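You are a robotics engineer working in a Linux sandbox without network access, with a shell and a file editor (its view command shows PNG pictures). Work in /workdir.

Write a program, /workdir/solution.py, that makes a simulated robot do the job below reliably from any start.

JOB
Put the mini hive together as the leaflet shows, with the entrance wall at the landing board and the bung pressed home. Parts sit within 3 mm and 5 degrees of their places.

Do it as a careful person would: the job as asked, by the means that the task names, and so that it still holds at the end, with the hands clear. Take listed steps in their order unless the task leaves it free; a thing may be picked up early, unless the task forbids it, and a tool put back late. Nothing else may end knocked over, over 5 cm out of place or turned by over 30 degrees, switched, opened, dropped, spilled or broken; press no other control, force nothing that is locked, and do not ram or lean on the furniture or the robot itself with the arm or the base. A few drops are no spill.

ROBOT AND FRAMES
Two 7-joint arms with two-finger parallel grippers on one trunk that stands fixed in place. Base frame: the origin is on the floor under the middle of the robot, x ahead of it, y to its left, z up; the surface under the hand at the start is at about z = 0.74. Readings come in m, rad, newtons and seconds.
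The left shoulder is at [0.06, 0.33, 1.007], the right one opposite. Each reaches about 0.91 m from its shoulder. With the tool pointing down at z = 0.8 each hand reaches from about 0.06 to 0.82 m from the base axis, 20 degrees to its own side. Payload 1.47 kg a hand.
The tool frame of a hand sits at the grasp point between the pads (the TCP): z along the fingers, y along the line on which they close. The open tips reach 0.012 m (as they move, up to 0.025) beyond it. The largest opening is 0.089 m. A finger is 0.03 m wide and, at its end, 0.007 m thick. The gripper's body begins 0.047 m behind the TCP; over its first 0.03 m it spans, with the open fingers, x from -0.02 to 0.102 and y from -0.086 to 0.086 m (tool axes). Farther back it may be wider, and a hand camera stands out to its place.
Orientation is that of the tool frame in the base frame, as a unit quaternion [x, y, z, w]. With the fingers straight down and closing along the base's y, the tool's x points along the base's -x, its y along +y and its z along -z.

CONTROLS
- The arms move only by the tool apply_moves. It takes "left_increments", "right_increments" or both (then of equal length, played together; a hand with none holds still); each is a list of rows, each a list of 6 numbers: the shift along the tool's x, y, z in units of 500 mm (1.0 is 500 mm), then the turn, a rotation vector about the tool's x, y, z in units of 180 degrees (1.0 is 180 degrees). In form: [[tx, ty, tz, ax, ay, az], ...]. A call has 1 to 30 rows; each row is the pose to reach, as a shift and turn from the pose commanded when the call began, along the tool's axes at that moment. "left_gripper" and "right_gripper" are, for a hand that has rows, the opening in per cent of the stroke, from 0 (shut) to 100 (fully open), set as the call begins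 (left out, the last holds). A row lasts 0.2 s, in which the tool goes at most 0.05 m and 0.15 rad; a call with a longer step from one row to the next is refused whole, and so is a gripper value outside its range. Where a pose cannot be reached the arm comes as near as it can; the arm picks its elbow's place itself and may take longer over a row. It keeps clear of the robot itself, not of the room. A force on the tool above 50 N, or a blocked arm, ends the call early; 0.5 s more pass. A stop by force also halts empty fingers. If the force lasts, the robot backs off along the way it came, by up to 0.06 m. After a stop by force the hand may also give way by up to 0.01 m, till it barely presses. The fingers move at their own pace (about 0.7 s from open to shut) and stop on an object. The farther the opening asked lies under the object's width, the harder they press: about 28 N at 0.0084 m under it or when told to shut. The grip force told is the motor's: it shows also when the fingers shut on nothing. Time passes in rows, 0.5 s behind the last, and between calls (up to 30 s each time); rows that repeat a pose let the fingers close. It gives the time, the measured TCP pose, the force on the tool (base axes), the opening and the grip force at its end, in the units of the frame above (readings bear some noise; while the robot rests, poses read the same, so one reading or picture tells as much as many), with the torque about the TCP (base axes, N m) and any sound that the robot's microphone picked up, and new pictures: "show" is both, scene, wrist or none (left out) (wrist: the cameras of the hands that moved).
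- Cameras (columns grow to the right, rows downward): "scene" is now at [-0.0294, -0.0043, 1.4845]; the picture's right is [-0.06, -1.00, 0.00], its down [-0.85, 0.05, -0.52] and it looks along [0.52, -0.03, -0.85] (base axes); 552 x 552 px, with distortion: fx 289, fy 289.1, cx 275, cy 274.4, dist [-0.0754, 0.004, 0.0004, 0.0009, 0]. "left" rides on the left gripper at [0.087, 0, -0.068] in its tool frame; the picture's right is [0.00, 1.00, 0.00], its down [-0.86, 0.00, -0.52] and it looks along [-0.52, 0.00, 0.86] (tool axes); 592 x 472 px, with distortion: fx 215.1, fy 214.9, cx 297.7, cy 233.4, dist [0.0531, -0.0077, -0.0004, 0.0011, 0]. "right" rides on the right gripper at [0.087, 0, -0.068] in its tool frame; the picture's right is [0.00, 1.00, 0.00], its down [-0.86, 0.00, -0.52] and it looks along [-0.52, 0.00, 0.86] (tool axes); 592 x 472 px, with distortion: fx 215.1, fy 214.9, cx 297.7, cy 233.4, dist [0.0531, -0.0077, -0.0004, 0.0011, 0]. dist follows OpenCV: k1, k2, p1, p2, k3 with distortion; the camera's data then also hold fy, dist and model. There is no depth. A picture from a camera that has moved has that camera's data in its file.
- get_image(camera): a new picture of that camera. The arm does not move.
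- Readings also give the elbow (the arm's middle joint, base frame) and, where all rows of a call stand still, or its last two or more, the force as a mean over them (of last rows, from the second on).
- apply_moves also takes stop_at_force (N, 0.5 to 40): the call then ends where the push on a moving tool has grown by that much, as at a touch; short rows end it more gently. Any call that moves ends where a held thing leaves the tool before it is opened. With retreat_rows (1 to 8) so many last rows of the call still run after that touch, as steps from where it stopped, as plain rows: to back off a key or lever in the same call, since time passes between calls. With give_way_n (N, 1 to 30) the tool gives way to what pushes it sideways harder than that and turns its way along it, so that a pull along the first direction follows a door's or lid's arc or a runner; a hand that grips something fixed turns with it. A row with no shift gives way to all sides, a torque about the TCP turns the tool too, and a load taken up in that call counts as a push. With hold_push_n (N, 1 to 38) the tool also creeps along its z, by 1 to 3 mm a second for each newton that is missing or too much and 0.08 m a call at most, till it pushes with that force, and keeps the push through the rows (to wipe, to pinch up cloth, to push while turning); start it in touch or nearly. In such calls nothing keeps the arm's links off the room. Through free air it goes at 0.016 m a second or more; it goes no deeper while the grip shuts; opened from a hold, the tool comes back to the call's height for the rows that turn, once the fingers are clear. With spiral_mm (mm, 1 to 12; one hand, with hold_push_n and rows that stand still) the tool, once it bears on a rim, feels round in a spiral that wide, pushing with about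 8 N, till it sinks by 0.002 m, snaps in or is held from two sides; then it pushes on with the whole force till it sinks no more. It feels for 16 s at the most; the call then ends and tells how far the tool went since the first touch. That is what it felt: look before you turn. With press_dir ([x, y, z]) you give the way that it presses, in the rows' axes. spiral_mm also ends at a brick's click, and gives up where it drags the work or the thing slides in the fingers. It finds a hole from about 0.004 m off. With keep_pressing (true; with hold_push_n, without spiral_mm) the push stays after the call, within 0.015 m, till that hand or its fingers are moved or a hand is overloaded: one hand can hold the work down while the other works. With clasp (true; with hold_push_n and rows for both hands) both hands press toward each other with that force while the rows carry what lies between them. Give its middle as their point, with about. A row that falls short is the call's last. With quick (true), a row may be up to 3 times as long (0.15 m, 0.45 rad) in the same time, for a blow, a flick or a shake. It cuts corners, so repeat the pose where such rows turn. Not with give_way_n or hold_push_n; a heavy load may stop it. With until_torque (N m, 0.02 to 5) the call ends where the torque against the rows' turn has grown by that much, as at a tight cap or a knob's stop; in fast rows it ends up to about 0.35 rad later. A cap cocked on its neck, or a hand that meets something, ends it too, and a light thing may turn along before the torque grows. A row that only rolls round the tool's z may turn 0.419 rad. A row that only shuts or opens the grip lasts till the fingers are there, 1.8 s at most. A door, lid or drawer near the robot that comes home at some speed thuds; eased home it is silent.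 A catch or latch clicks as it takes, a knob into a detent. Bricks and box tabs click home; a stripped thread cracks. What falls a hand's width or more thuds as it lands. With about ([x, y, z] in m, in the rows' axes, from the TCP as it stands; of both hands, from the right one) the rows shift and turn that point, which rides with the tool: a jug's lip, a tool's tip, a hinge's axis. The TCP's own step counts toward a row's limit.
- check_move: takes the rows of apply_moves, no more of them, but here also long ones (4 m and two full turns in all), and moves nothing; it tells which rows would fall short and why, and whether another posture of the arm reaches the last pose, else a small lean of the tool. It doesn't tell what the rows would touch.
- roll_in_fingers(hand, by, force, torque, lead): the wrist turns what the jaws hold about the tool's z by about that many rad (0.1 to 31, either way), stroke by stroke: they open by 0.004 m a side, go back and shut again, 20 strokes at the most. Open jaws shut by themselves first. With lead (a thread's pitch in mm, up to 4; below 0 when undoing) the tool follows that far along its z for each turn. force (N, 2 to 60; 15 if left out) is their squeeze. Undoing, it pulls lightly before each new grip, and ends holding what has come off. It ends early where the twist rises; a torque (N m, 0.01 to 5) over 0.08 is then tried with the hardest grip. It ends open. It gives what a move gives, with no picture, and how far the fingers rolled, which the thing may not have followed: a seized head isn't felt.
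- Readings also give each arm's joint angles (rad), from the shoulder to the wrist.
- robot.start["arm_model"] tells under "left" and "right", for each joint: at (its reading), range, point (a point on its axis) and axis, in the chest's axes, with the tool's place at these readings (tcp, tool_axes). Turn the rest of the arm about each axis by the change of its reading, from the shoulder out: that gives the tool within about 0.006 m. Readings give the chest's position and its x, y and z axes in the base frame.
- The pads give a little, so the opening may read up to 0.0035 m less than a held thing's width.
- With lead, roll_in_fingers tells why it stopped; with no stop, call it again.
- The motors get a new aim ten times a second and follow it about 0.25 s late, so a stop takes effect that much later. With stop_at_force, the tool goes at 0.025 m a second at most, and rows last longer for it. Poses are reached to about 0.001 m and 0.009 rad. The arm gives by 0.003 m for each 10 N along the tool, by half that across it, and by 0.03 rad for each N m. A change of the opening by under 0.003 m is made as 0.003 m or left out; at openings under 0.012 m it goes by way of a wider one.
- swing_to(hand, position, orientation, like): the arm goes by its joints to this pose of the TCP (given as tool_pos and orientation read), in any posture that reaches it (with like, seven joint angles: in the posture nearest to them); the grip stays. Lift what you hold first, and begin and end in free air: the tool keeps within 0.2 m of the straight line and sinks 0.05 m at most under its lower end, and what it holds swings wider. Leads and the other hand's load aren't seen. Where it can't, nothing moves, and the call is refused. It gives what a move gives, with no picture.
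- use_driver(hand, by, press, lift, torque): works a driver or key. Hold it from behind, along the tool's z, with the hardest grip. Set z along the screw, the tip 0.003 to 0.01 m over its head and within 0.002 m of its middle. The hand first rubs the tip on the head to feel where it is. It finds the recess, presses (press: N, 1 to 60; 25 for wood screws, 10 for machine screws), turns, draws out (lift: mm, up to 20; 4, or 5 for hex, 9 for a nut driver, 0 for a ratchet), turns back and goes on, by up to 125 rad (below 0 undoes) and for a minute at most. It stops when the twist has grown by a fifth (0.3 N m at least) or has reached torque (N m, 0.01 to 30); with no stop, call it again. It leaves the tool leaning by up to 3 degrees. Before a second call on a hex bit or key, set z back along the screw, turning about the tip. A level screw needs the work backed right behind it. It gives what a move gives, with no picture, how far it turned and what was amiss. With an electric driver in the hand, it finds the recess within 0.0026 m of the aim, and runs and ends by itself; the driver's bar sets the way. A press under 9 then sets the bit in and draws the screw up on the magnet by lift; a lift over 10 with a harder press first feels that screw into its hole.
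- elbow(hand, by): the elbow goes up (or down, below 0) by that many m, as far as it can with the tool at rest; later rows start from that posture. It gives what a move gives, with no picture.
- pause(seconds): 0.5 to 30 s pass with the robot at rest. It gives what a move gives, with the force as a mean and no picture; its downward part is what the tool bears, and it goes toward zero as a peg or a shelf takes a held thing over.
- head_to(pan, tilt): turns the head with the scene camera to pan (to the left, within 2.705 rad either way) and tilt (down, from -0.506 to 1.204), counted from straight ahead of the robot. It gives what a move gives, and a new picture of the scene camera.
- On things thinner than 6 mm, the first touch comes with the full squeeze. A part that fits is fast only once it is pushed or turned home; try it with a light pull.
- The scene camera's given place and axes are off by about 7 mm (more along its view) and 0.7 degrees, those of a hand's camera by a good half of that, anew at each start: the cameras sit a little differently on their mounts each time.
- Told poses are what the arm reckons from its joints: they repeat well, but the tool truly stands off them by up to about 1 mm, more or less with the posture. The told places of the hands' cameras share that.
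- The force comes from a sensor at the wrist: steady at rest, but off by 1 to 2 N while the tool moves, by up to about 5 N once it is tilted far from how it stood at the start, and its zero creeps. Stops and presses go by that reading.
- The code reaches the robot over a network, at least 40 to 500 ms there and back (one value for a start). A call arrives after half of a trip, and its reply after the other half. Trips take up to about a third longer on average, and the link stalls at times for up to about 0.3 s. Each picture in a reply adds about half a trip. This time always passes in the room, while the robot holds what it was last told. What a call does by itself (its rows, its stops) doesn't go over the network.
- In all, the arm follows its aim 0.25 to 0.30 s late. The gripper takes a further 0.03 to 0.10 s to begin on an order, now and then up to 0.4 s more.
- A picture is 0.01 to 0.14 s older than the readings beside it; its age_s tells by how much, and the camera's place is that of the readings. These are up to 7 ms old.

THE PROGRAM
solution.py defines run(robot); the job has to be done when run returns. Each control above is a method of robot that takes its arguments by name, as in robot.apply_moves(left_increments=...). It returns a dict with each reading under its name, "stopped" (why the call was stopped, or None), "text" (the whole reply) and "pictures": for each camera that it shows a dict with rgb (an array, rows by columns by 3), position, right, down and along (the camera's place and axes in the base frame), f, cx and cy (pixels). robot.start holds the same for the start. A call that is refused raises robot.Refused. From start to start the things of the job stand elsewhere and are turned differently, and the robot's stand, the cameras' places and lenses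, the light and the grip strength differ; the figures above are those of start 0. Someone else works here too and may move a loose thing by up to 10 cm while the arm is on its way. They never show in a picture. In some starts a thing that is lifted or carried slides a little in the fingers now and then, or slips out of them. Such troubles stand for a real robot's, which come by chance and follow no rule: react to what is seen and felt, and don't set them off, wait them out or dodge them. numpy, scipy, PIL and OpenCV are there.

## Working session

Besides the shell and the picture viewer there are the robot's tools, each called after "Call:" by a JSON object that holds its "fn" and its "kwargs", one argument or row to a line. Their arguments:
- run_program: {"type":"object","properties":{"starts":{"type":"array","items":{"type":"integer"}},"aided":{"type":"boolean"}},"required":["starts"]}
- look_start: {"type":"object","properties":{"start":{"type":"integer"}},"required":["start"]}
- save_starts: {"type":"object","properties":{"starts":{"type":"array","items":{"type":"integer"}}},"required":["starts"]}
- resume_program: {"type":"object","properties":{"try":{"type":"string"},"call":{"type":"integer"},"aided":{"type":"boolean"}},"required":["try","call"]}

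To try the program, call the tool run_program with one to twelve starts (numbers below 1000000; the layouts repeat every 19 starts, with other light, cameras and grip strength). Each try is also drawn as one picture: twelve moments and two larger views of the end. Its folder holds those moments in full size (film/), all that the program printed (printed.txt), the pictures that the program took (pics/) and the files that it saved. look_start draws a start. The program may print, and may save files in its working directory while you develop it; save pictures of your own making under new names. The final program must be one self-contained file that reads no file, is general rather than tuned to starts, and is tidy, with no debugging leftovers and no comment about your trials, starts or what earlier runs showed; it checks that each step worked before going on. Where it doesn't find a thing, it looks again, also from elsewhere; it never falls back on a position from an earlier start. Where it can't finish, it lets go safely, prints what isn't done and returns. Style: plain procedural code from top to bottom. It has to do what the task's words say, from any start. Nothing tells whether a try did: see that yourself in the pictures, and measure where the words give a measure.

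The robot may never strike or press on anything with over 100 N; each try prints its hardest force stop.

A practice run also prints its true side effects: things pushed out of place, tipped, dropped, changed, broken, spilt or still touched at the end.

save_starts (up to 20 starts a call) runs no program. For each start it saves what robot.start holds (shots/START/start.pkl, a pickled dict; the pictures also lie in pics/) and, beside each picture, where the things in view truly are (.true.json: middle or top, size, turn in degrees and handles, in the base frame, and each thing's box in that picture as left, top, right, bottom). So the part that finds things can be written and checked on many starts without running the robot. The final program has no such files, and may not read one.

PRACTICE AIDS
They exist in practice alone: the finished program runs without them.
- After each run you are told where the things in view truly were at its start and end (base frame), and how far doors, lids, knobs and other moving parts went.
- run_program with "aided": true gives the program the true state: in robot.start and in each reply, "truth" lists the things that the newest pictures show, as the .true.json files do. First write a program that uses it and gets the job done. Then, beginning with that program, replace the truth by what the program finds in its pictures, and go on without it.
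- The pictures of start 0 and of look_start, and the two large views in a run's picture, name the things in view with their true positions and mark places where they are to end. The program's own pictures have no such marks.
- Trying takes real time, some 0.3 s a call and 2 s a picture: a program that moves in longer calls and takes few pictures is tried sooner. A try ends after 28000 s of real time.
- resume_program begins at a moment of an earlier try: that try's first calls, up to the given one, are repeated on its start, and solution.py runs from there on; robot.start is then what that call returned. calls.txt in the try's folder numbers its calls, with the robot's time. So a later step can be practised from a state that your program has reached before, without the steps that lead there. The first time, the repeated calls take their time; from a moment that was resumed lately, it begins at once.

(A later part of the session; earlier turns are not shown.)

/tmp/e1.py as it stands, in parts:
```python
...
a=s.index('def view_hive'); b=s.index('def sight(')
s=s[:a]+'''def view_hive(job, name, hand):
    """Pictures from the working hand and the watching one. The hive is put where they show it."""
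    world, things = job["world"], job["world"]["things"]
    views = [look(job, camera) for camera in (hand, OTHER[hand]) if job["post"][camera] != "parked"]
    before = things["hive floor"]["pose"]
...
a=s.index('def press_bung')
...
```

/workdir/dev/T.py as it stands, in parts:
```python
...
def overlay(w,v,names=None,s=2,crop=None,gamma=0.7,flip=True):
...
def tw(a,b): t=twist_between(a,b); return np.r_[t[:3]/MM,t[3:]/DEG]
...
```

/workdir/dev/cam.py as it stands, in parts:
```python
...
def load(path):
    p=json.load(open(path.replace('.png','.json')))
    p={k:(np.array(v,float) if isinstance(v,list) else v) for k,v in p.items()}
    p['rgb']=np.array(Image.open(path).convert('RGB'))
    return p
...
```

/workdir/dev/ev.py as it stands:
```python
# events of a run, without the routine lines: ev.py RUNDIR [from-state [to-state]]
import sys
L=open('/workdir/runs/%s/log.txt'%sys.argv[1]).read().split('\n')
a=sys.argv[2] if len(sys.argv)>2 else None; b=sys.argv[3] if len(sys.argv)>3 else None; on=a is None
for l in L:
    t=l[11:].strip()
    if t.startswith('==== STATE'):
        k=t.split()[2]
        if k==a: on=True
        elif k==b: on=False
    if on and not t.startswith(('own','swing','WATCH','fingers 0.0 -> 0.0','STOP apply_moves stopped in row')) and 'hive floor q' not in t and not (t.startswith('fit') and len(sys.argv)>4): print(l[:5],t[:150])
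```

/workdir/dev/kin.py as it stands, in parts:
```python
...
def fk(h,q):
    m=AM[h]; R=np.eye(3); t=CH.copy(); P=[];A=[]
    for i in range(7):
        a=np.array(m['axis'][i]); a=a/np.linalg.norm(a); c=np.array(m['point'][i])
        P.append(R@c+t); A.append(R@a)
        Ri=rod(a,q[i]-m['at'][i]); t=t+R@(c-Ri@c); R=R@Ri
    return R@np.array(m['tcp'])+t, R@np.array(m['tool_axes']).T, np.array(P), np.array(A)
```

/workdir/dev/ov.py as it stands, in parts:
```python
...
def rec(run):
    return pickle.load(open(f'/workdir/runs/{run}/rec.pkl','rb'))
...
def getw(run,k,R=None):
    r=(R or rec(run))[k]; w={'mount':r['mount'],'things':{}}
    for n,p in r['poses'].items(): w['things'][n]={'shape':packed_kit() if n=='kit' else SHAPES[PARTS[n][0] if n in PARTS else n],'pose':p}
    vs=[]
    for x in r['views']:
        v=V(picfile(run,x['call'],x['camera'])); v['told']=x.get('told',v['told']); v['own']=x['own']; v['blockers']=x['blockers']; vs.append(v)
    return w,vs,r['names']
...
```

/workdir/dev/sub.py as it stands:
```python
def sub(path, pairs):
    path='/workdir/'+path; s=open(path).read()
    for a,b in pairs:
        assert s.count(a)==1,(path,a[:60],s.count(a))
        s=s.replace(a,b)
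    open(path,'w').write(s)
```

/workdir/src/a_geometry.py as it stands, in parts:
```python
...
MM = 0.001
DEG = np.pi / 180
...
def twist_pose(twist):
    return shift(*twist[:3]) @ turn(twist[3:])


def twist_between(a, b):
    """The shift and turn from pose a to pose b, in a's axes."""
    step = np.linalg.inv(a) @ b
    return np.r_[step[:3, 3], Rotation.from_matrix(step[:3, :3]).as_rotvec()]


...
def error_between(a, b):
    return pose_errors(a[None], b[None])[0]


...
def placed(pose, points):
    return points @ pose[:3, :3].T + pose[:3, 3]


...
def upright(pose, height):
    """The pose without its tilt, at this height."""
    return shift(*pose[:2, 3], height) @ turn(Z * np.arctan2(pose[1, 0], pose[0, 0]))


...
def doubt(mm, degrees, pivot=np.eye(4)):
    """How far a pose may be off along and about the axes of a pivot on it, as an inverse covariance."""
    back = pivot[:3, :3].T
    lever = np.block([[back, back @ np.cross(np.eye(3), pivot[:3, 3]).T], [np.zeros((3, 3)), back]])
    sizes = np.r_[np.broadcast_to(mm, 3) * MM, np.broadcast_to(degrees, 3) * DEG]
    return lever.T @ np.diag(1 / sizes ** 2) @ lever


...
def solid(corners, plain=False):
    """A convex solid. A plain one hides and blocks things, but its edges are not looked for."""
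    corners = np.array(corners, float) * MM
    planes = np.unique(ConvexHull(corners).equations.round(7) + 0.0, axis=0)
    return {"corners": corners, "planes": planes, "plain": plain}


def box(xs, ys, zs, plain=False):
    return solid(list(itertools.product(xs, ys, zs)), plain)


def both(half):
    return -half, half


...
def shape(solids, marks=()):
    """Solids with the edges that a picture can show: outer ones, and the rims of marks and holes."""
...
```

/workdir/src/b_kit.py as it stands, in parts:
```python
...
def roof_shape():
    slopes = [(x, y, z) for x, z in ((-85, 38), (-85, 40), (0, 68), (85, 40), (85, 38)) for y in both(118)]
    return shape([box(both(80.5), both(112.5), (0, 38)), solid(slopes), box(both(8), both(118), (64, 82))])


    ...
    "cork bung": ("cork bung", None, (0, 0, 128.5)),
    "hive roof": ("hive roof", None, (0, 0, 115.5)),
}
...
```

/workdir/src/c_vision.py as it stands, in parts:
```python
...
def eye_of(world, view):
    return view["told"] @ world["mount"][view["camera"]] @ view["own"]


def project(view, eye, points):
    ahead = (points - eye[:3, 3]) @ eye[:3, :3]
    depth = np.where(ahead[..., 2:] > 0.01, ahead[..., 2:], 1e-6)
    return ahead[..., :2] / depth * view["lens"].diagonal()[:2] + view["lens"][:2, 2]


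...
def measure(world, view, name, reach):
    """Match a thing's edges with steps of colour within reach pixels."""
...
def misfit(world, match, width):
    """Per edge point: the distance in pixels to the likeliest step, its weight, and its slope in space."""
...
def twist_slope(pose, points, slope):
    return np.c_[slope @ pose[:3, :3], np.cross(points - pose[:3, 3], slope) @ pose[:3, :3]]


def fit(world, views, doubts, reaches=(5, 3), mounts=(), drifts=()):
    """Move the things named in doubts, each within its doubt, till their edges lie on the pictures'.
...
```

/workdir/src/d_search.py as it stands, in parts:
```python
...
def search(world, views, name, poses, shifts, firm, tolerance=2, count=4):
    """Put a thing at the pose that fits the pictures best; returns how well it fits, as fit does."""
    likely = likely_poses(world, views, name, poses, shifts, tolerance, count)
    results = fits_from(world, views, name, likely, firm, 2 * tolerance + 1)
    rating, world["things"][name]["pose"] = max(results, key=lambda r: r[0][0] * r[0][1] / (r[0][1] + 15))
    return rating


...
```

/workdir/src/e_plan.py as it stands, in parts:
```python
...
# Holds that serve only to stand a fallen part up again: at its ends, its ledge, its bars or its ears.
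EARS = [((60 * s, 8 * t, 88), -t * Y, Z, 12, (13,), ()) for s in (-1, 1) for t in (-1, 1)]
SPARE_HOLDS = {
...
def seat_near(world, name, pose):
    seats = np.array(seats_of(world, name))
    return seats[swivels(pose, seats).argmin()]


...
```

View /tmp/a.png

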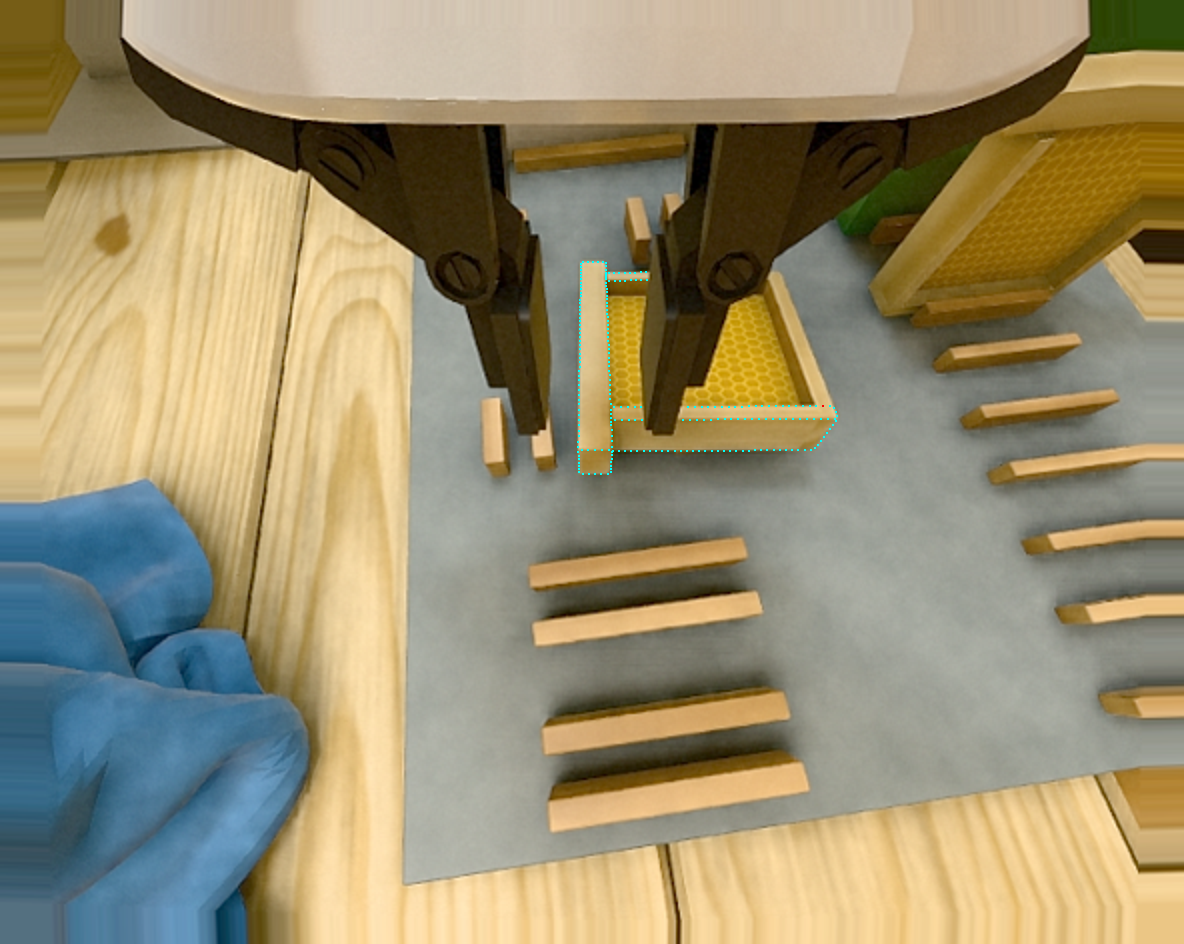

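```bash
cd /workdir; grep -n "hive roof" runs/025_start9/log.txt | grep -B1 "HOME" | cut -c1-140; K=$(grep -B1 "NOT HOME hive roof" runs/025_start9/log.txt | grep -o "fit#[0-9]*" | head -1 | cut -c5-); cd dev; python3 - $K <<'EOF'
import sys
from ov import *
k=int(sys.argv[1]); w,vs,names=getw('025_start9',k)
w['things']['hive roof']['pose']=seat_near(w,'hive roof',w['things']['hive roof']['pose'])
ims=[]
for v in vs:
    im=overlay(w,v,['hive roof','hive floor'],s=4)
    c=project(v,eye_of(w,v),w['things']['hive roof']['pose'][:3,3][None])[0]*4
    x,y=int(c[0]),int(c[1]); ims.append(np.array(im)[max(y-360,0):max(y-360,0)+760,max(x-480,0):max(x-480,0)+960])
from PIL import Image
Image.fromarray(np.hstack(ims)).save('/tmp/a.png')
EOF
```

```text
545: 688  1376    fit#223 hive roof q0.74 n550 [-2.7 0.5 -0.1 | 0.12 0.93 0.02]
546: 688  1376 NOT HOME hive roof [-2.7 0.5 -0.1 | 0.12 0.93 0.02]
--
575: 723  1425    fit#236 hive roof q0.71 n450 [-3.1 0.1 -0.1 | 0.15 1.25 0.00]
576: 723  1425 NOT HOME hive roof [-3.1 0.1 -0.1 | 0.15 1.25 0.00]
--
603: 751  1465    fit#249 hive roof q0.71 n451 [-1.9 -0.1 0.0 | 0.18 1.28 0.28]
604: 751  1465 HOME hive roof [-1.9 -0.1 0.0 | 0.18 1.28 0.28]
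```

View /tmp/a.png

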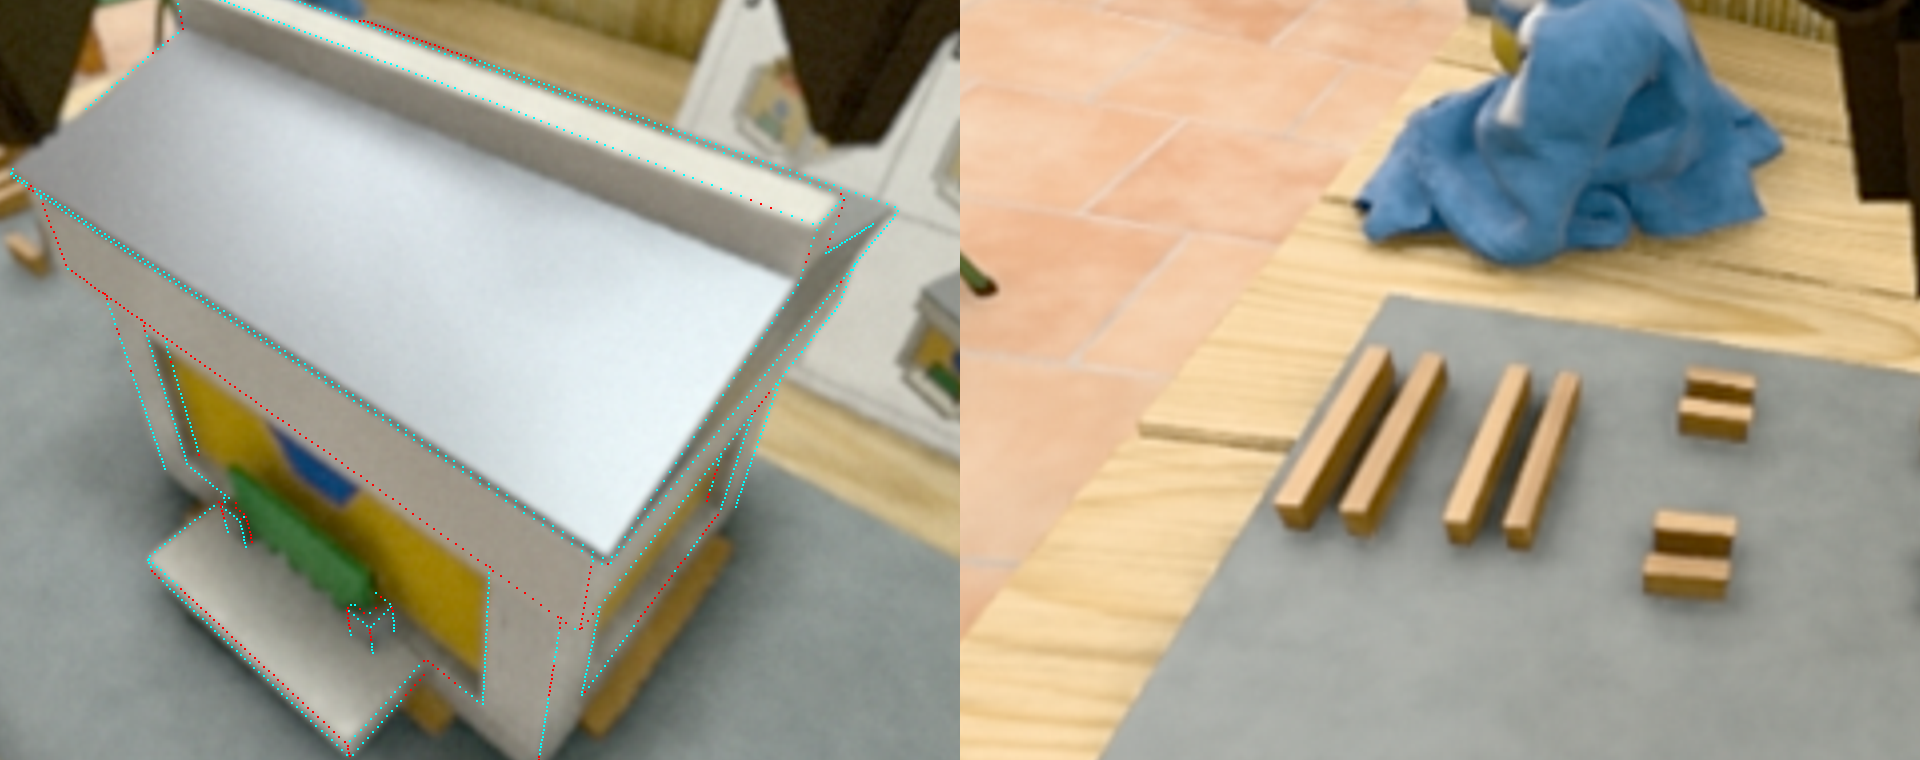

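```bash
cd /workdir; sed -n '/==== STATE 12/,$p' runs/025_start9/log.txt | cut -c1-150 | head -64 | grep -v "fingers\|lower"; grep -c "get_image" runs/025_start9/calls.txt; ls runs/025_start9/pics/*.png | wc -l; ls runs/025_start9/pics/ | tail -4
```

```text
 633  1286 ==== STATE 12 hive roof
 634  1288 PLAN hive roof right cost 0.6 lean 0 x [ 0. -1.  0.] tcp [ 0.  0. 92.]
 636  1290    fit#208 hive roof q0.90 n205 [-0.2 -0.3 0.3 | -0.03 0.11 -0.05]
 639  1294    fit#209 hive roof q0.85 n308 [-0.5 0.5 0.9 | -0.07 0.25 -0.01]
 644  1302    STOP apply_moves stopped in row 4 (right hand): the held thing left the tool; the commanded pose is now the measured one
 644  1302 MISHAP the right hand did not get where it should: stopped in row 4 (right hand): the held thing left the tool; the commanded pose is now t
 654  1323    swing right
 656  1329    swing right
 657  1329    search#210 hive roof q0.82 n605 [ 562.  -490.6  751.6] yaw 0.3 tilt 0.3 0.9s
 660  1337 PLAN hive roof right cost 0.4 lean 0 x [ 0. -1.  0.] tcp [ 0.  0. 92.]
 662  1340    fit#211 hive roof q0.92 n206 [0.8 -0.7 -0.2 | -0.03 0.06 -0.02]
 665  1343    fit#212 hive roof q0.87 n303 [0.0 0.4 0.2 | -0.04 0.17 0.02]
 673  1355    fit#213 hive floor q0.00 n0 [0.0 0.0 0.0 | -0.00 -0.00 0.00]
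 673  1355    fit#214 hive floor q0.81 n203 [0.0 -0.0 -0.0 | 0.00 0.00 0.00]
 673  1355    own [0.3 0.0 -0.3 | 0.02 -0.08 0.04]
 673  1355    search#215 hive roof q0.63 n473 [ 538.7 -200.1  919.4] yaw -0.2 tilt 0.4 0.7s
 673  1355    fit#216 hive roof q0.64 n463 [-0.5 -0.1 -0.4 | -0.15 0.25 -0.05]
 673  1355    off seat [-1.2 0.3 53.2 | -0.16 0.15 0.19] 
 677  1359    fit#217 hive floor q0.00 n0 [0.0 0.0 0.0 | -0.00 -0.00 0.00]
 677  1359    fit#218 hive floor q0.82 n203 [0.0 -0.0 -0.0 | 0.00 -0.00 0.00]
 677  1359    own [0.4 0.0 -0.2 | 0.04 -0.09 0.02]
 677  1359    search#219 hive roof q0.68 n497 [ 539.5 -200.6  893.4] yaw -0.1 tilt 0.3 1.4s
 677  1359    fit#220 hive roof q0.69 n497 [-0.5 -0.1 -0.3 | -0.11 0.17 -0.07]
 677  1359    off seat [-0.5 -0.1 27.2 | -0.11 0.07 0.17] 
 688  1376    fit#221 hive floor q0.67 n144 [-0.3 -0.3 -0.8 | -0.01 -0.01 -0.01]
 688  1376    fit#222 hive floor q0.84 n163 [0.0 0.0 0.0 | -0.00 0.00 0.00]
 688  1376    own [-0.0 -0.3 -0.2 | 0.05 -0.04 0.06]
 688  1376    fit#223 hive roof q0.74 n550 [-2.7 0.5 -0.1 | 0.12 0.93 0.02]
 688  1376 NOT HOME hive roof [-2.7 0.5 -0.1 | 0.12 0.93 0.02]
 690  1381 WATCH right watching [-214.4 -277.0 300.0 | -9.59 156.82 31.53] [ 0.3 -0.6 -0.8  2.4  0.1  1.1  2.6]
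 691  1382 PLAN hive roof left cost 2.2 lean 24 x [ 0.  -0.9  0.4] tcp [ 0. 10. 96.]
 694  1387    fit#224 hive roof q0.77 n275 [3.1 0.5 0.0 | 0.00 -0.20 0.21]
 697  1390    fit#225 hive roof q0.75 n265 [0.1 0.1 0.9 | -0.06 -0.12 0.04]
 705  1399    fit#226 hive floor q0.00 n0 [0.0 0.0 0.0 | -0.00 -0.00 0.00]
 705  1399    fit#227 hive floor q0.72 n189 [0.0 0.0 -0.0 | -0.00 0.00 0.00]
 705  1399    own [0.0 -0.2 -0.5 | 0.01 0.01 0.04]
 705  1399    search#228 hive roof q0.64 n520 [ 540.1 -201.6  920.8] yaw 0.0 tilt 0.4 1.0s
 705  1399    fit#229 hive roof q0.64 n520 [0.4 -0.2 0.3 | 0.34 -0.53 -0.05]
 705  1399    off seat [0.5 -0.9 55.3 | 0.25 -0.36 0.35] 
 709  1403    fit#230 hive floor q0.00 n0 [0.0 0.0 0.0 | 0.00 0.00 -0.00]
 709  1403    fit#231 hive floor q0.75 n189 [0.0 0.0 -0.0 | -0.00 0.00 0.00]
 709  1403    own [-0.0 -0.0 -0.5 | -0.00 0.01 0.05]
 709  1403    search#232 hive roof q0.70 n498 [ 540.1 -201.5  892.4] yaw 0.0 tilt 0.2 0.4s
 709  1403    fit#233 hive roof q0.70 n498 [0.4 -0.0 0.6 | 0.44 -0.43 0.02]
 709  1403    off seat [0.5 -0.8 26.9 | -0.09 -0.02 0.37] 
182
185
808_left.json
808_left.png
809_right.json
809_right.png
```

```bash
cd /workdir/dev; cat T.py | head -40; python3 - <<'EOF'
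import json,glob
for f in glob.glob('/workdir/shots/*/pics/*scene.true.json')[:1]:
    for t in json.load(open(f)):
        print(t['name'],t.get('size'))
EOF
```

```text
import glob,json,sys,pickle,time
import numpy as np
exec(''.join(open(f).read() for f in sorted(glob.glob('/workdir/src/*.py'))))
from cam import load
from PIL import Image, ImageDraw
np.set_printoptions(precision=2,suppress=True,linewidth=170)
CAMT=np.eye(4); CAMT[:3,:3]=np.array([[0,1,0],[-0.8557,0,-0.5175],[-0.5175,0,0.8557]]).T; CAMT[:3,3]=0.087,0,-0.068
def V(path,opening=0.0888):
    cam=path.split('_')[-1][:-4]; v=new_view(load(path),cam); v['path']=path
    if cam!='scene': v['blockers']=[(gripper_solids(opening),v['told']@np.linalg.inv(CAMT))]
    return v
def W0(start):
    t={x['name']:x for x in json.load(open(f'/workdir/shots/{start%19}/pics/000_scene.true.json'))['things']}
    b=shift(*t['mini hive work board']['centre'][:2],0.75)
    th={'board':b,'hive floor':b@JIG}
    w={'things':{k:{'shape':SHAPES[k],'pose':p} for k,p in th.items()},'mount':{c:np.eye(4) for c in ('left','right','scene')},'truth':t}
    for n,(kind,h,_) in PARTS.items():
        p=b@shift(h[0]*MM,h[1]*MM,0) if h else shift(*t[n]['centre'][:2],t[n]['foot_top_z'][0])@turn(Z*(t[n]['yaw']+90)*DEG)
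        w['things'][n]={'shape':SHAPES[kind],'pose':p}
    return w
def overlay(w,v,names=None,s=2,crop=None,gamma=0.7,flip=True):
    im=(255*(v['image']/255)**gamma).astype(np.uint8); H,Wd=im.shape[:2]
    I=Image.fromarray(im).resize((Wd*s,H*s),Image.BICUBIC); d=ImageDraw.Draw(I)
    for n in names or w['things']:
        m=measure(w,v,n,3)
        if not m: continue
        off,wt,P,_=misfit(w,m,1.5); uv=(project(v,eye_of(w,v),P)+0.5)*s-0.5
        for (x,y),k in zip(uv,wt): d.rectangle([x-0.5,y-0.5,x+0.5,y+0.5],fill=(0,255,255) if k>0.4 else (255,0,0))
    if crop: I=I.crop([c*s for c in crop])
    return I.rotate(180) if flip and v['camera']!='scene' else I
def sheet(ims,cols,out='/tmp/a.png'):
    w=max(i.width for i in ims);h=max(i.height for i in ims)
    Wd=Image.new('RGB',(w*min(cols,len(ims)),h*((len(ims)+cols-1)//cols)))
    for i,im in enumerate(ims): Wd.paste(im,((i%cols)*w,(i//cols)*h))
    Wd.save(out)
def tw(a,b): t=twist_between(a,b); return np.r_[t[:3]/MM,t[3:]/DEG]
def rectify(w,v,pose,o,ax,ay,nx,ny,s=10,g=0.7):
    u,t=np.meshgrid(np.arange(nx*s)/s,np.arange(ny*s)/s); P=(np.array(o)+u[...,None]*ax+t[...,None]*ay)*MM
    px=project(v,eye_of(w,v),placed(pose,P)).astype(np.float32); im=cv2.remap(v['image'],px[...,0],px[...,1],cv2.INTER_CUBIC).clip(0,255)
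    I=Image.fromarray((255*(im/im.max())**g).astype(np.uint8)); d=ImageDraw.Draw(I)Traceback (most recent call last):
  File "<stdin>", line 4, in <module>
TypeError: string indices must be integers, not 'str'
```

```bash
cd /workdir/dev; export OMP_NUM_THREADS=1 OPENBLAS_NUM_THREADS=1; python3 - <<'EOF'
import json,glob
f=glob.glob('/workdir/shots/*/pics/*scene.true.json')[0]
for t in json.load(open(f))['things']: print(t['name'],t.get('size'),t.get('foot_top_z'))
EOF
cat > roofcal.py <<'EOF'
from ov import *
import re,collections
recs=[]
for d in sorted(glob.glob('/workdir/runs/025*')+glob.glob('/workdir/runs/023*')):
    run=d.split('/')[-1]; R=rec(run); L=open(d+'/log.txt').read().split('\n'); n=0
    for i,l in enumerate(L):
        m=re.search(r'fit#(\d+) hive roof q([\d.]+)',l)
        if m and float(m[2])>0.62:
            kind='seat' if 'HOME' in L[i+1] else 'held' if 'off seat' in L[i+1] else 'board'
            if kind=='held' or n>5: continue
            n+=1; w,vs,_=getw(run,int(m[1]),R); recs.append((kind,w,vs))
print(collections.Counter(r[0] for r in recs))
NAMES='skx sky evx evz0 evz1 apex len capx capz caplen'.split()
P0=np.array([80.5,112.5,85,38,40,68,118,8,82,118.])
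def build(p):
    skx,sky,evx,z0,z1,ap,ln,cx,cz,cl=p
    sl=[(x,y,z) for x,z in ((-evx,z0),(-evx,z1),(0,ap),(evx,z1),(evx,z0)) for y in both(ln)]
    return shape([box(both(skx),both(sky),(0,z0)),solid(sl),box(both(cx),both(cl),(64,cz))])
def dpoint(p,pts):
    # derivative of edge points by the parameters (mm/mm)
    skx,sky,evx,z0,z1,ap,ln,cx,cz,cl=p; x,y,z=(pts/MM).T; D=np.zeros((len(pts),3,10)); e=1e-3
    sk=(abs(x)<skx+e)&(abs(y)<sky+e)&(z<z0-e); cap=(abs(x)<cx+e)&(z>64-e)&(abs(abs(y)-cl)<e)|(z>cz-e)|((abs(abs(x)-cx)<e)&(z>64-e)); sl=~sk&~cap
    D[sk,0,0]=x[sk]/skx; D[sk,1,1]=y[sk]/sky; D[sl,0,2]=x[sl]/evx; D[sl,1,6]=y[sl]/ln
    lo=sl&(z<z0+e); up=sl&~lo; D[lo,2,3]=1; f=((z-z1)/(ap-z1)).clip(0,1); D[up,2,4]=1-f[up]; D[up,2,5]=f[up]
    D[cap,0,7]=x[cap]/cx; D[cap,1,9]=y[cap]/cl; D[cap,2,8]=(z[cap]>cz-e)
    return D*MM
p=P0.copy(); N='hive roof'
for kind,w,vs in recs:
    t=w['things'][N]; ref=seat_near(w,N,t['pose']) if kind=='seat' else upright(t['pose'],w['things']['board']['pose'][2,3]); w['ref']=ref; t['pose']=ref if kind=='seat' else t['pose']
    w['firm']=doubt((1,1,0.4),(0.08,0.08,0.5)) if kind=='seat' else doubt((3,3,0.7),(0.1,0.1,1.5))
for it in range(5):
    sh=build(p); A=np.diag(1/np.array([1,1,2,2,2,2,2,1,0.3,2.])**2); b=A@(P0-p); Q=[]; keep=[]
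    for kind,w,vs in recs:
        t=w['things'][N]; t['shape']=sh; H=np.zeros((16,16)); g=np.zeros(16); H[:6,:6]=w['firm']; g[:6]=-w['firm']@twist_between(w['ref'],t['pose']); q=0; n=0
        for v in vs:
            m=measure(w,v,N,3)
            if not m: continue
            width=[2,1.5,1.2,1,0.8][it]; off,wt,P,sl=misfit(w,m,width)
            J=np.c_[twist_slope(t['pose'],P,sl),np.einsum('ni,nik->nk',sl@t['pose'][:3,:3],dpoint(p,m['points']))]
            Wt=J*(wt*m['share']/width**2)[:,None]; H+=Wt.T@J; g+=Wt.T@off; q+=misfit(w,m,1.5)[1]@m['share']; n+=m['share'].sum()
        K=np.linalg.inv(H[:6,:6]); A+=H[6:,6:]-H[6:,:6]@K@H[:6,6:]; b+=g[6:]-H[6:,:6]@K@g[:6]; keep.append((K,H[:6,6:],g[:6])); Q.append(q/n)
    dp=np.linalg.solve(A,b); p=p+dp
    for (kind,w,vs),(K,B,g) in zip(recs,keep): w['things'][N]['pose']=w['things'][N]['pose']@twist_pose(K@(g-B@dp))
    E=np.array([tw(w['ref'],w['things'][N]['pose']) for k,w,vs in recs if k=='seat'])
    print(it,'q %.3f'%np.mean(Q),dict(zip(NAMES,p.round(1))),'\n   seat mean',E.mean(0),'sd',E.std(0))
EOF
time python3 roofcal.py
```

```text
entrance wall [0.171, 0.018, 0.105] [0.75, 0.855]
short wall [0.01, 0.111, 0.105] [0.75, 0.855]
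plain long wall [0.171, 0.018, 0.105] [0.75, 0.855]
short wall [0.01, 0.111, 0.105] [0.75, 0.855]
wax frame [0.02, 0.112, 0.094] [0.75, 0.844]
wax frame [0.02, 0.112, 0.094] [0.75, 0.844]
wax frame [0.02, 0.112, 0.094] [0.75, 0.844]
wax frame [0.02, 0.112, 0.094] [0.75, 0.844]
frame feeder [0.022, 0.112, 0.094] [0.75, 0.844]
entrance gate [0.07, 0.004, 0.04] [0.75, 0.79]
crown board [0.204, 0.144, 0.022] [0.75, 0.772]
hive roof [0.236, 0.17, 0.082] [0.75, 0.832]
cork bung [0.036, 0.036, 0.019] [0.75, 0.769]
hive floor [0.208, 0.186, 0.127] [0.75, 0.877]
mini hive work board [0.88, 0.36, 0.026] [0.74, 0.766]
little blue t-shirt None None
Counter({'board': 39, 'seat': 16})
0 q 0.800 {'skx': np.float64(78.0), 'sky': np.float64(110.7), 'evx': np.float64(87.7), 'evz0': np.float64(49.2), 'evz1': np.float64(50.5), 'apex': np.float64(79.6), 'len': np.float64(121.2), 'capx': np.float64(8.4), 'capz': np.float64(88.5), 'caplen': np.float64(121.9)} 
   seat mean [-0.99  0.48 -6.69  0.06 -0.01  0.1 ] sd [1.1  2.1  1.89 0.13 0.08 0.18]
1 q 0.531 {'skx': np.float64(80.3), 'sky': np.float64(111.8), 'evx': np.float64(88.1), 'evz0': np.float64(45.9), 'evz1': np.float64(46.6), 'apex': np.float64(77.6), 'len': np.float64(122.2), 'capx': np.float64(8.5), 'capz': np.float64(84.0), 'caplen': np.float64(123.3)} 
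   seat mean [-0.99  0.93 -2.37  0.02  0.01  0.11] sd [1.03 2.73 1.55 0.07 0.02 0.19]
2 q 0.509 {'skx': np.float64(82.1), 'sky': np.float64(112.2), 'evx': np.float64(87.8), 'evz0': np.float64(43.2), 'evz1': np.float64(43.6), 'apex': np.float64(74.9), 'len': np.float64(121.8), 'capx': np.float64(8.2), 'capz': np.float64(81.4), 'caplen': np.float64(122.8)} 
   seat mean [-0.64  0.97  0.1  -0.01 -0.01  0.05] sd [0.87 2.43 0.99 0.06 0.06 0.18]
3 q 0.571 {'skx': np.float64(82.6), 'sky': np.float64(112.1), 'evx': np.float64(87.5), 'evz0': np.float64(42.3), 'evz1': np.float64(42.8), 'apex': np.float64(73.9), 'len': np.float64(121.5), 'capx': np.float64(8.1), 'capz': np.float64(80.9), 'caplen': np.float64(122.3)} 
   seat mean [-0.48  0.98  0.59 -0.01 -0.03  0.01] sd [0.8  2.17 0.72 0.07 0.1  0.19]
4 q 0.587 {'skx': np.float64(82.7), 'sky': np.float64(112.0), 'evx': np.float64(87.3), 'evz0': np.float64(42.2), 'evz1': np.float64(42.7), 'apex': np.float64(73.5), 'len': np.float64(121.3), 'capx': np.float64(8.0), 'capz': np.float64(81.0), 'caplen': np.float64(122.0)} 
   seat mean [-0.44  0.98  0.58  0.   -0.03  0.  ] sd [0.77 2.03 0.63 0.07 0.12 0.2 ]
real	0m6.103s
user	0m6.117s
sys	0m0.271s
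```

```bash
cd /workdir/dev; export OMP_NUM_THREADS=1 OPENBLAS_NUM_THREADS=1; sed -i 's/np.array(\[1,1,2,2,2,2,2,1,0.3,2.\])/np.array([0.5,0.5,0.002,1,1,1,0.002,0.5,0.002,1.])/; s/dict(zip(NAMES,p.round(1)))/dict(zip(NAMES,p.round(1).tolist()))/' roofcal.py; python3 roofcal.py; python3 - <<'EOF'
from ov import *
w,vs,names=getw('025_start9',223); v=vs[0]; r=w['things']['hive roof']; r['pose']=seat_near(w,'hive roof',r['pose'])
im=(255*(v['image']/255)**0.7).astype(np.uint8)
c=project(v,eye_of(w,v),placed(r['pose'],np.array([[0,0,0.04]])))[0]; print(c, r['pose'].round(2))
Image.fromarray(im).rotate(180).crop((592-c[0]-150,472-c[1]-110,592-c[0]+150,472-c[1]+110)).resize((1500,1100),Image.LANCZOS).save('/tmp/a.png')
EOF
```

```text
Counter({'board': 39, 'seat': 16})
0 q 0.800 {'skx': 79.7, 'sky': 111.7, 'evx': 85.0, 'evz0': 42.8, 'evz1': 50.0, 'apex': 78.1, 'len': 118.0, 'capx': 8.5, 'capz': 82.0, 'caplen': 120.5} 
   seat mean [-1.02 -0.09 -3.46  0.04 -0.09  0.01] sd [1.18 0.99 1.68 0.1  0.09 0.12]
1 q 0.550 {'skx': 80.3, 'sky': 112.2, 'evx': 85.0, 'evz0': 41.7, 'evz1': 49.3, 'apex': 80.0, 'len': 118.0, 'capx': 8.6, 'capz': 82.0, 'caplen': 121.1} 
   seat mean [-1.09 -0.22 -2.28 -0.01 -0.02  0.  ] sd [1.14 1.04 1.38 0.04 0.02 0.11]
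[300.77 269.23] [[ 1.    0.01 -0.    0.54]
 [-0.01  1.    0.   -0.2 ]
 [ 0.   -0.    1.    0.87]
 [ 0.    0.    0.    1.  ]]Traceback (most recent call last):
  File "/workdir/dev/roofcal.py", line 41, in <module>
    K=np.linalg.inv(H[:6,:6]); A+=H[6:,6:]-H[6:,:6]@K@H[:6,6:]; b+=g[6:]-H[6:,:6]@K@g[:6]; keep.append((K,H[:6,6:],g[:6])); Q.append(q/n)
                                                                                                                                     ~^~
ZeroDivisionError: division by zero
```

View /tmp/a.png

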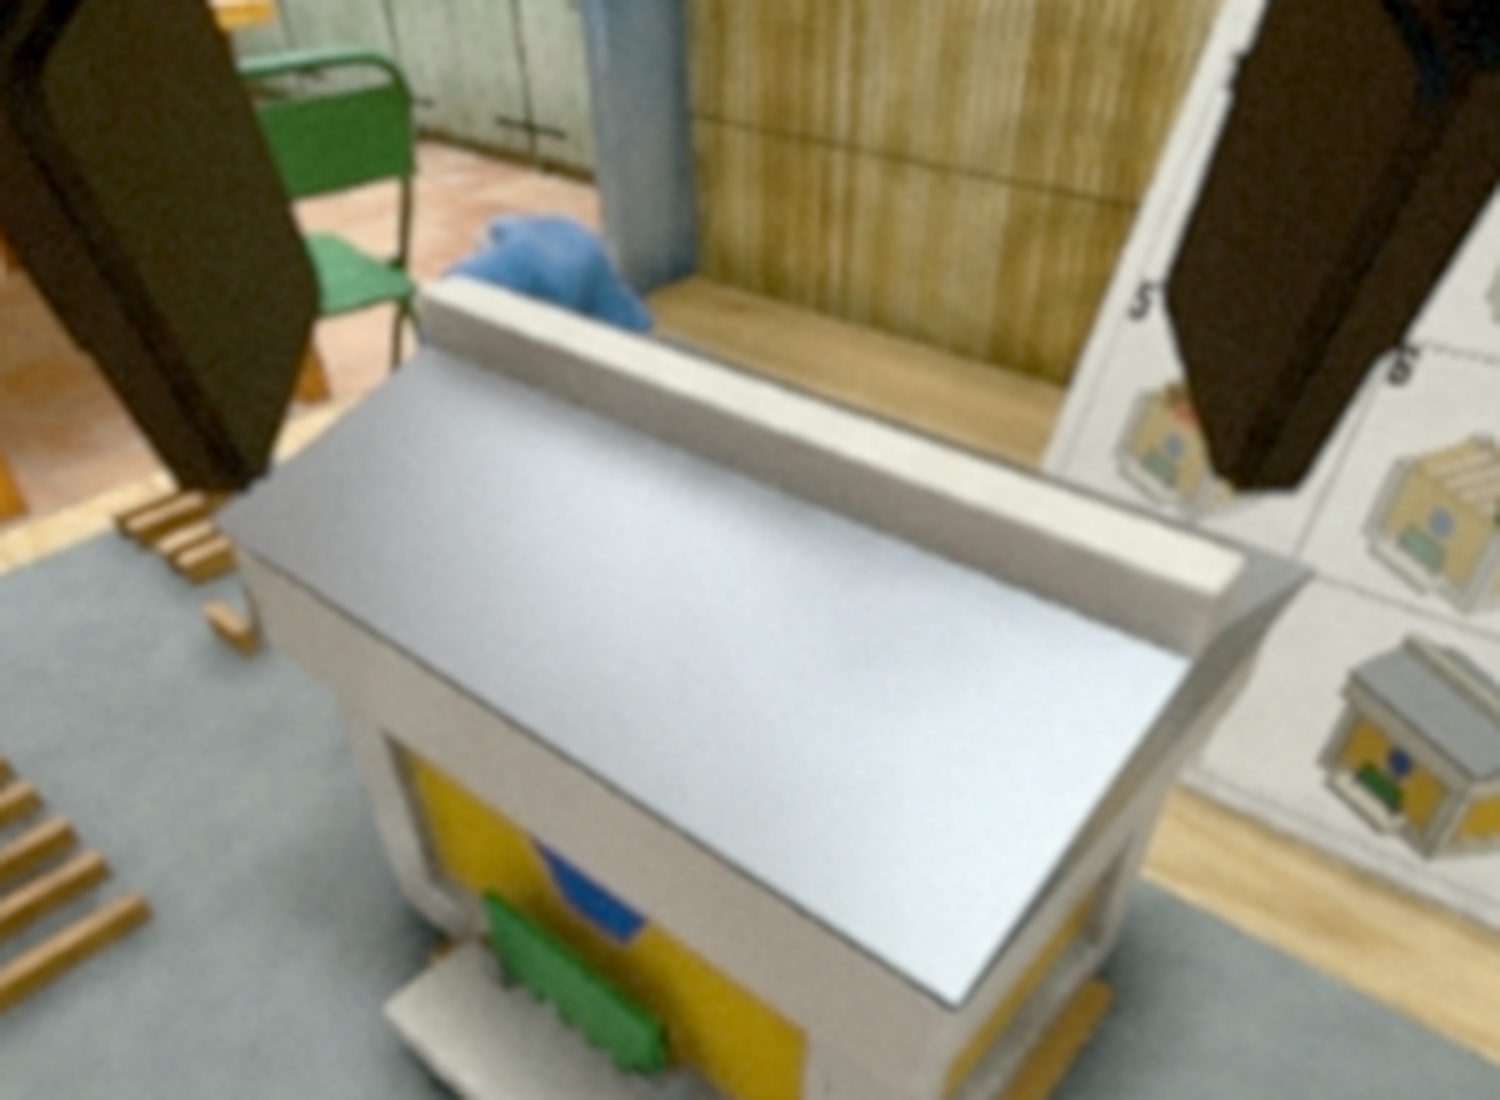

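```bash
cd /workdir/dev; export OMP_NUM_THREADS=1 OPENBLAS_NUM_THREADS=1; python3 - <<'EOF'
from sub import sub
sub('dev/roofcal.py',[("n+=1; w,vs,_=getw(run,int(m[1]),R); recs","n+=1; w,vs,_=getw(run,int(m[1]),R)\n            if kind=='board' and w['things']['hive roof']['pose'][2,3]>0.8: continue\n            recs"),("range(5)","range(7)"),("[2,1.5,1.2,1,0.8]","[2,2,1.5,1.2,1,0.8,0.8]"),("if kind=='held' or n>5","if kind=='held' or n>9")])
EOF
python3 roofcal.py
```

```text
Counter({'board': 30, 'seat': 20})
0 q 0.791 {'skx': 81.9, 'sky': 112.7, 'evx': 85.0, 'evz0': 39.0, 'evz1': 41.0, 'apex': 68.1, 'len': 118.0, 'capx': 7.8, 'capz': 82.0, 'caplen': 117.7} 
   seat mean [-0.26 -0.01 -0.31  0.01 -0.   -0.01] sd [0.35 0.32 0.17 0.02 0.02 0.06]
1 q 0.879 {'skx': 82.4, 'sky': 112.8, 'evx': 85.0, 'evz0': 39.1, 'evz1': 41.2, 'apex': 68.1, 'len': 118.0, 'capx': 7.8, 'capz': 82.0, 'caplen': 117.7} 
   seat mean [-0.27 -0.01 -0.34  0.02  0.   -0.03] sd [0.51 0.41 0.23 0.02 0.02 0.11]
2 q 0.893 {'skx': 82.6, 'sky': 112.8, 'evx': 85.0, 'evz0': 39.0, 'evz1': 41.4, 'apex': 68.1, 'len': 118.0, 'capx': 7.8, 'capz': 82.0, 'caplen': 117.7} 
   seat mean [-0.22 -0.01 -0.4   0.03  0.01 -0.04] sd [0.63 0.44 0.27 0.03 0.03 0.13]
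3 q 0.901 {'skx': 82.7, 'sky': 112.8, 'evx': 85.0, 'evz0': 38.9, 'evz1': 41.5, 'apex': 68.2, 'len': 118.0, 'capx': 7.8, 'capz': 82.0, 'caplen': 117.7} 
   seat mean [-0.18 -0.   -0.45  0.03  0.02 -0.05] sd [0.71 0.46 0.3  0.03 0.03 0.13]
4 q 0.904 {'skx': 82.7, 'sky': 112.8, 'evx': 85.0, 'evz0': 38.9, 'evz1': 41.5, 'apex': 68.2, 'len': 118.0, 'capx': 7.8, 'capz': 82.0, 'caplen': 117.7} 
   seat mean [-0.17  0.01 -0.48  0.04  0.03 -0.05] sd [0.75 0.48 0.32 0.03 0.04 0.13]
5 q 0.905 {'skx': 82.7, 'sky': 112.8, 'evx': 85.0, 'evz0': 38.9, 'evz1': 41.6, 'apex': 68.2, 'len': 118.0, 'capx': 7.8, 'capz': 82.0, 'caplen': 117.7} 
   seat mean [-0.17  0.02 -0.5   0.05  0.04 -0.05] sd [0.76 0.49 0.34 0.04 0.04 0.14]
6 q 0.906 {'skx': 82.7, 'sky': 112.8, 'evx': 85.0, 'evz0': 38.8, 'evz1': 41.6, 'apex': 68.2, 'len': 118.0, 'capx': 7.8, 'capz': 82.0, 'caplen': 117.7} 
   seat mean [-0.17  0.02 -0.51  0.05  0.04 -0.05] sd [0.77 0.5  0.35 0.04 0.04 0.14]
```

```bash
cd /workdir/dev; export OMP_NUM_THREADS=1 OPENBLAS_NUM_THREADS=1; python3 - <<'EOF'
from sub import sub
sub('src/b_kit.py',[("((-85, 38), (-85, 40), (0, 68), (85, 40), (85, 38))","((-85, 39), (-85, 41.5), (0, 68), (85, 41.5), (85, 39))"),("box(both(80.5), both(112.5), (0, 38))","box(both(82.8), both(112.8), (0, 39))"),("(0, 0, 115.5)","(0, 0, 115)"),("box(both(8), both(118), (64, 82))","box(both(8), both(117.8), (64, 82))")])
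sub('src/e_plan.py',[("((60 * s, 8 * t, 88)","((62.5 * s, 8 * t, 88)")])
EOF
python3 - <<'EOF'
from ov import *
import re
for d in sorted(glob.glob('/workdir/runs/025*')):
    run=d.split('/')[-1]; R=rec(run); L=open(d+'/log.txt').read().split('\n')
    for i,l in enumerate(L):
        m=re.search(r'fit#(\d+) (hive roof|crown board) q([\d.]+)',l)
        if m and 'HOME '+m[2] in L[i+1]:
            k=int(m[1]); N=m[2]; w,vs,_=getw(run,k,R); t=w['things'][N]; t['pose']=s=seat_near(w,N,t['pose']); q=fit(w,vs,{N:doubt(1.5,0.7)})[N]
            T={x['name']:np.array(x['centre'])*1e3 for r in R[k-3:k+1] for x in r['truth'] or []}
            e=error_between(s,t['pose']); print(run[4:],N[:5],'q%.2f'%q[0],(e[:3]*1e3).round(1),(e[3:]/DEG).round(1),'true',(T[N]-T['hive floor']-(19.1,0,0))[:2].round(1) if N in T and 'hive floor' in T else None)
EOF
python3 ev.py 025_start16 11 12 x | head -30
```

```text
start11 crown q0.82 [1.5 0.5 0. ] [ 0.1  0.2 -0.1] true [1.9 1. ]
start11 hive  q0.85 [ 0.4 -1.   0.4] [ 0.1 -0.   0.3] true [-0.1 -1. ]
start11 hive  q0.86 [-0.1  0.4  0.2] [ 0.1  0.1 -0.2] true [-0.1  0. ]
start11 hive  q0.87 [-1.2  0.1  0. ] [ 0.  -0.  -0.2] true [-2.1  0. ]
start11 hive  q0.86 [0.7 0.1 0.4] [ 0.1 -0.1  0.3] true [-0.1  0. ]
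start16 crown q0.82 [0.6 1.1 0.1] [ 0.2  0.2 -0.2] true [-0.1  1. ]
start16 crown q0.86 [0.7 0.5 0. ] [ 0.1 -0.1  0.2] true [-0.1  0. ]
start16 hive  q0.82 [-1.4  0.4  0.1] [ 0.   0.2 -0. ] true [-1.1  0. ]
start16 hive  q0.85 [-0.6 -0.5 -0. ] [0.  0.1 0.2] true [-1.1 -1. ]
start16 hive  q0.81 [-1.9  0.1  0.2] [0.1 0.3 0.1] true [-1.1 -1. ]
start16 hive  q0.83 [-0.3 -0.8  0.1] [0.  0.1 0.2] true [-0.1 -1. ]
start16 hive  q0.83 [-0.2  0.2  0.4] [0.1 0.1 0.2] true [-0.1 -1. ]
start16 hive  q0.85 [-0.7  0.2  0.2] [ 0.1  0.1 -0.2] true [-1.1  0. ]
start16 hive  q0.84 [-0.   0.3 -0. ] [-0.   0.1 -0.1] true [-0.1  0. ]
start16 hive  q0.83 [-0.6 -0.3  0. ] [-0.1  0.1  0.1] true [-1.1 -1. ]
start2 crown q0.86 [0.8 0.1 0.1] [0.2 0.2 0.4] true [0.9 1. ]
start2 hive  q0.85 [0.2 0.2 0.3] [ 0.1  0.1 -0.1] true [0.9 1. ]
start2 hive  q0.88 [ 0.6  1.3 -0.4] [ 0.2  0.1 -0.1] true [0.9 2. ]
start5 crown q0.86 [1.7 1.  0.2] [ 0.1  0.1 -0.1] true [0.9 1. ]
start5 crown q0.84 [-0.3  1.2  0.1] [ 0.1  0.2 -0.1] true [-1.1  1. ]
start5 hive  q0.86 [ 0.9 -0.3  0.1] [-0.1  0.   0.1] true [ 0.9 -1. ]
start8 crown q0.81 [1.1 0.2 0. ] [0.1 0.3 0. ] true [0.9 1. ]
start8 hive  q0.86 [-0.9 -0.3 -0. ] [ 0.2  0.3 -0. ] true [-1.1  0. ]
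start8 hive  q0.87 [-0.7  0.4 -0. ] [ 0.2  0.2 -0.1] true [-1.1  0. ]
start8 hive  q0.91 [ 1.1 -0.  -0.6] [ 0.1  0.2 -0.1] true [0.9 0. ]
start9 crown q0.82 [ 0.5 -0.2  0.2] [0.1 0.2 0.1] true [-0.1  0. ]
start9 hive  q0.82 [-0.3  0.5  0.1] [0.1 0.2 0. ] true [-0.1  0. ]
start9 hive  q0.86 [-1.1  0.3  0.3] [ 0.1  0.  -0. ] true [-1.1  0. ]
start9 hive  q0.86 [0.1 0.1 0.4] [0.2 0.1 0.2] true [-0.1  0. ]
 642  ==== STATE 11 cork bung
 642  PLAN cork bung right cost 18.7 lean 21 x [ 0.9  0.  -0.4] tcp [-15.  -0.  34.]
 644  PLAN cork bung left cost 7.3 lean 7 x [-1.  -0.  -0.1] tcp [-3. -0. 36.]
 649  fingers 50.0 -> 49.5 F [-0.3, -0.5, -0.4]
 653  lower free left -0.4 step 5 F [-0.1, -0.3, -0.4] M [0.01, -0.01, -0.01]
 654  fingers 0.0 -> 35.2 F [-0.1, -0.4, -0.3]
 661  search#171 cork bung q0.67 n105 [ 591.6 -148.8  917.1] yaw -90.3 tilt 4.6 0.3s
 661  off seat [-0.9 -0.6 39.1 | -0.29 0.60 0.12]
 663  lower free left -0.8 step 5 F [-0.1, -0.3, -0.3] M [-0.01, -0.01, 0.0]
 665  search#176 cork bung q0.57 n92 [ 591.6 -147.5  886.3] yaw -90.1 tilt 10.6 0.3s
 665  off seat [0.8 -0.2 12.1 | 0.34 -0.15 0.14]
 668  lower TOUCH left 3.8 step 1 F [-0.3, -0.2, 0.9] M [-0.01, -0.04, 0.03]
 669  fingers 40.5 -> 40.5 F [-0.4, -0.4, -0.1]
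 671  MISHAP the cork bung is out of reach
 672  fingers 40.5 -> 40.0 F [-0.2, -0.2, -0.4]
 677  crown after press [0.4 1.4 -0.4 | 0.16 0.28 -0.11]
 677  HOME cork bung [-0.1 -0.3 1.3 | 0.15 -0.13 0.00]
 677  PLAN cork bung left cost 3.9 lean 14 x [ 0.7 -0.7  0.2] tcp [ 3.  3. 35.]
 680  fingers 50.0 -> 49.9 F [-0.1, -0.3, 0.0]
 684  lower free left -0.9 step 5 F [-0.1, -0.3, -0.3] M [0.02, -0.02, 0.01]
 685  fingers 0.0 -> 35.2 F [-0.2, -0.4, -0.3]
 690  search#187 cork bung q0.76 n96 [ 591.9 -152.1  919. ] yaw -90.4 tilt 3.0 0.3s
 690  off seat [0.6 -0.4 40.0 | -0.24 -0.77 -0.11]
 692  lower free left -0.9 step 5 F [-0.2, -0.3, -0.2] M [0.01, -0.03, 0.02]
 694  search#192 cork bung q0.48 n91 [ 585.  -143.3  883.8] yaw -92.1 tilt 20.4 0.3s
 694  off seat [-0.1 -0.4 11.4 | -0.58 1.06 -0.06]
 698  lower TOUCH left 2.7 step 1 F [-0.2, -0.1, 0.5] M [0.0, 0.0, 0.01]
 699  fingers 40.5 -> 40.5 F [-0.2, -0.1, -0.3]
 701  MISHAP the cork bung is out of reach
 702  fingers 40.5 -> 40.0 F [-0.1, -0.3, -0.4]Exception ignored on flushing sys.stdout:
BrokenPipeError: [Errno 32] Broken pipe
```

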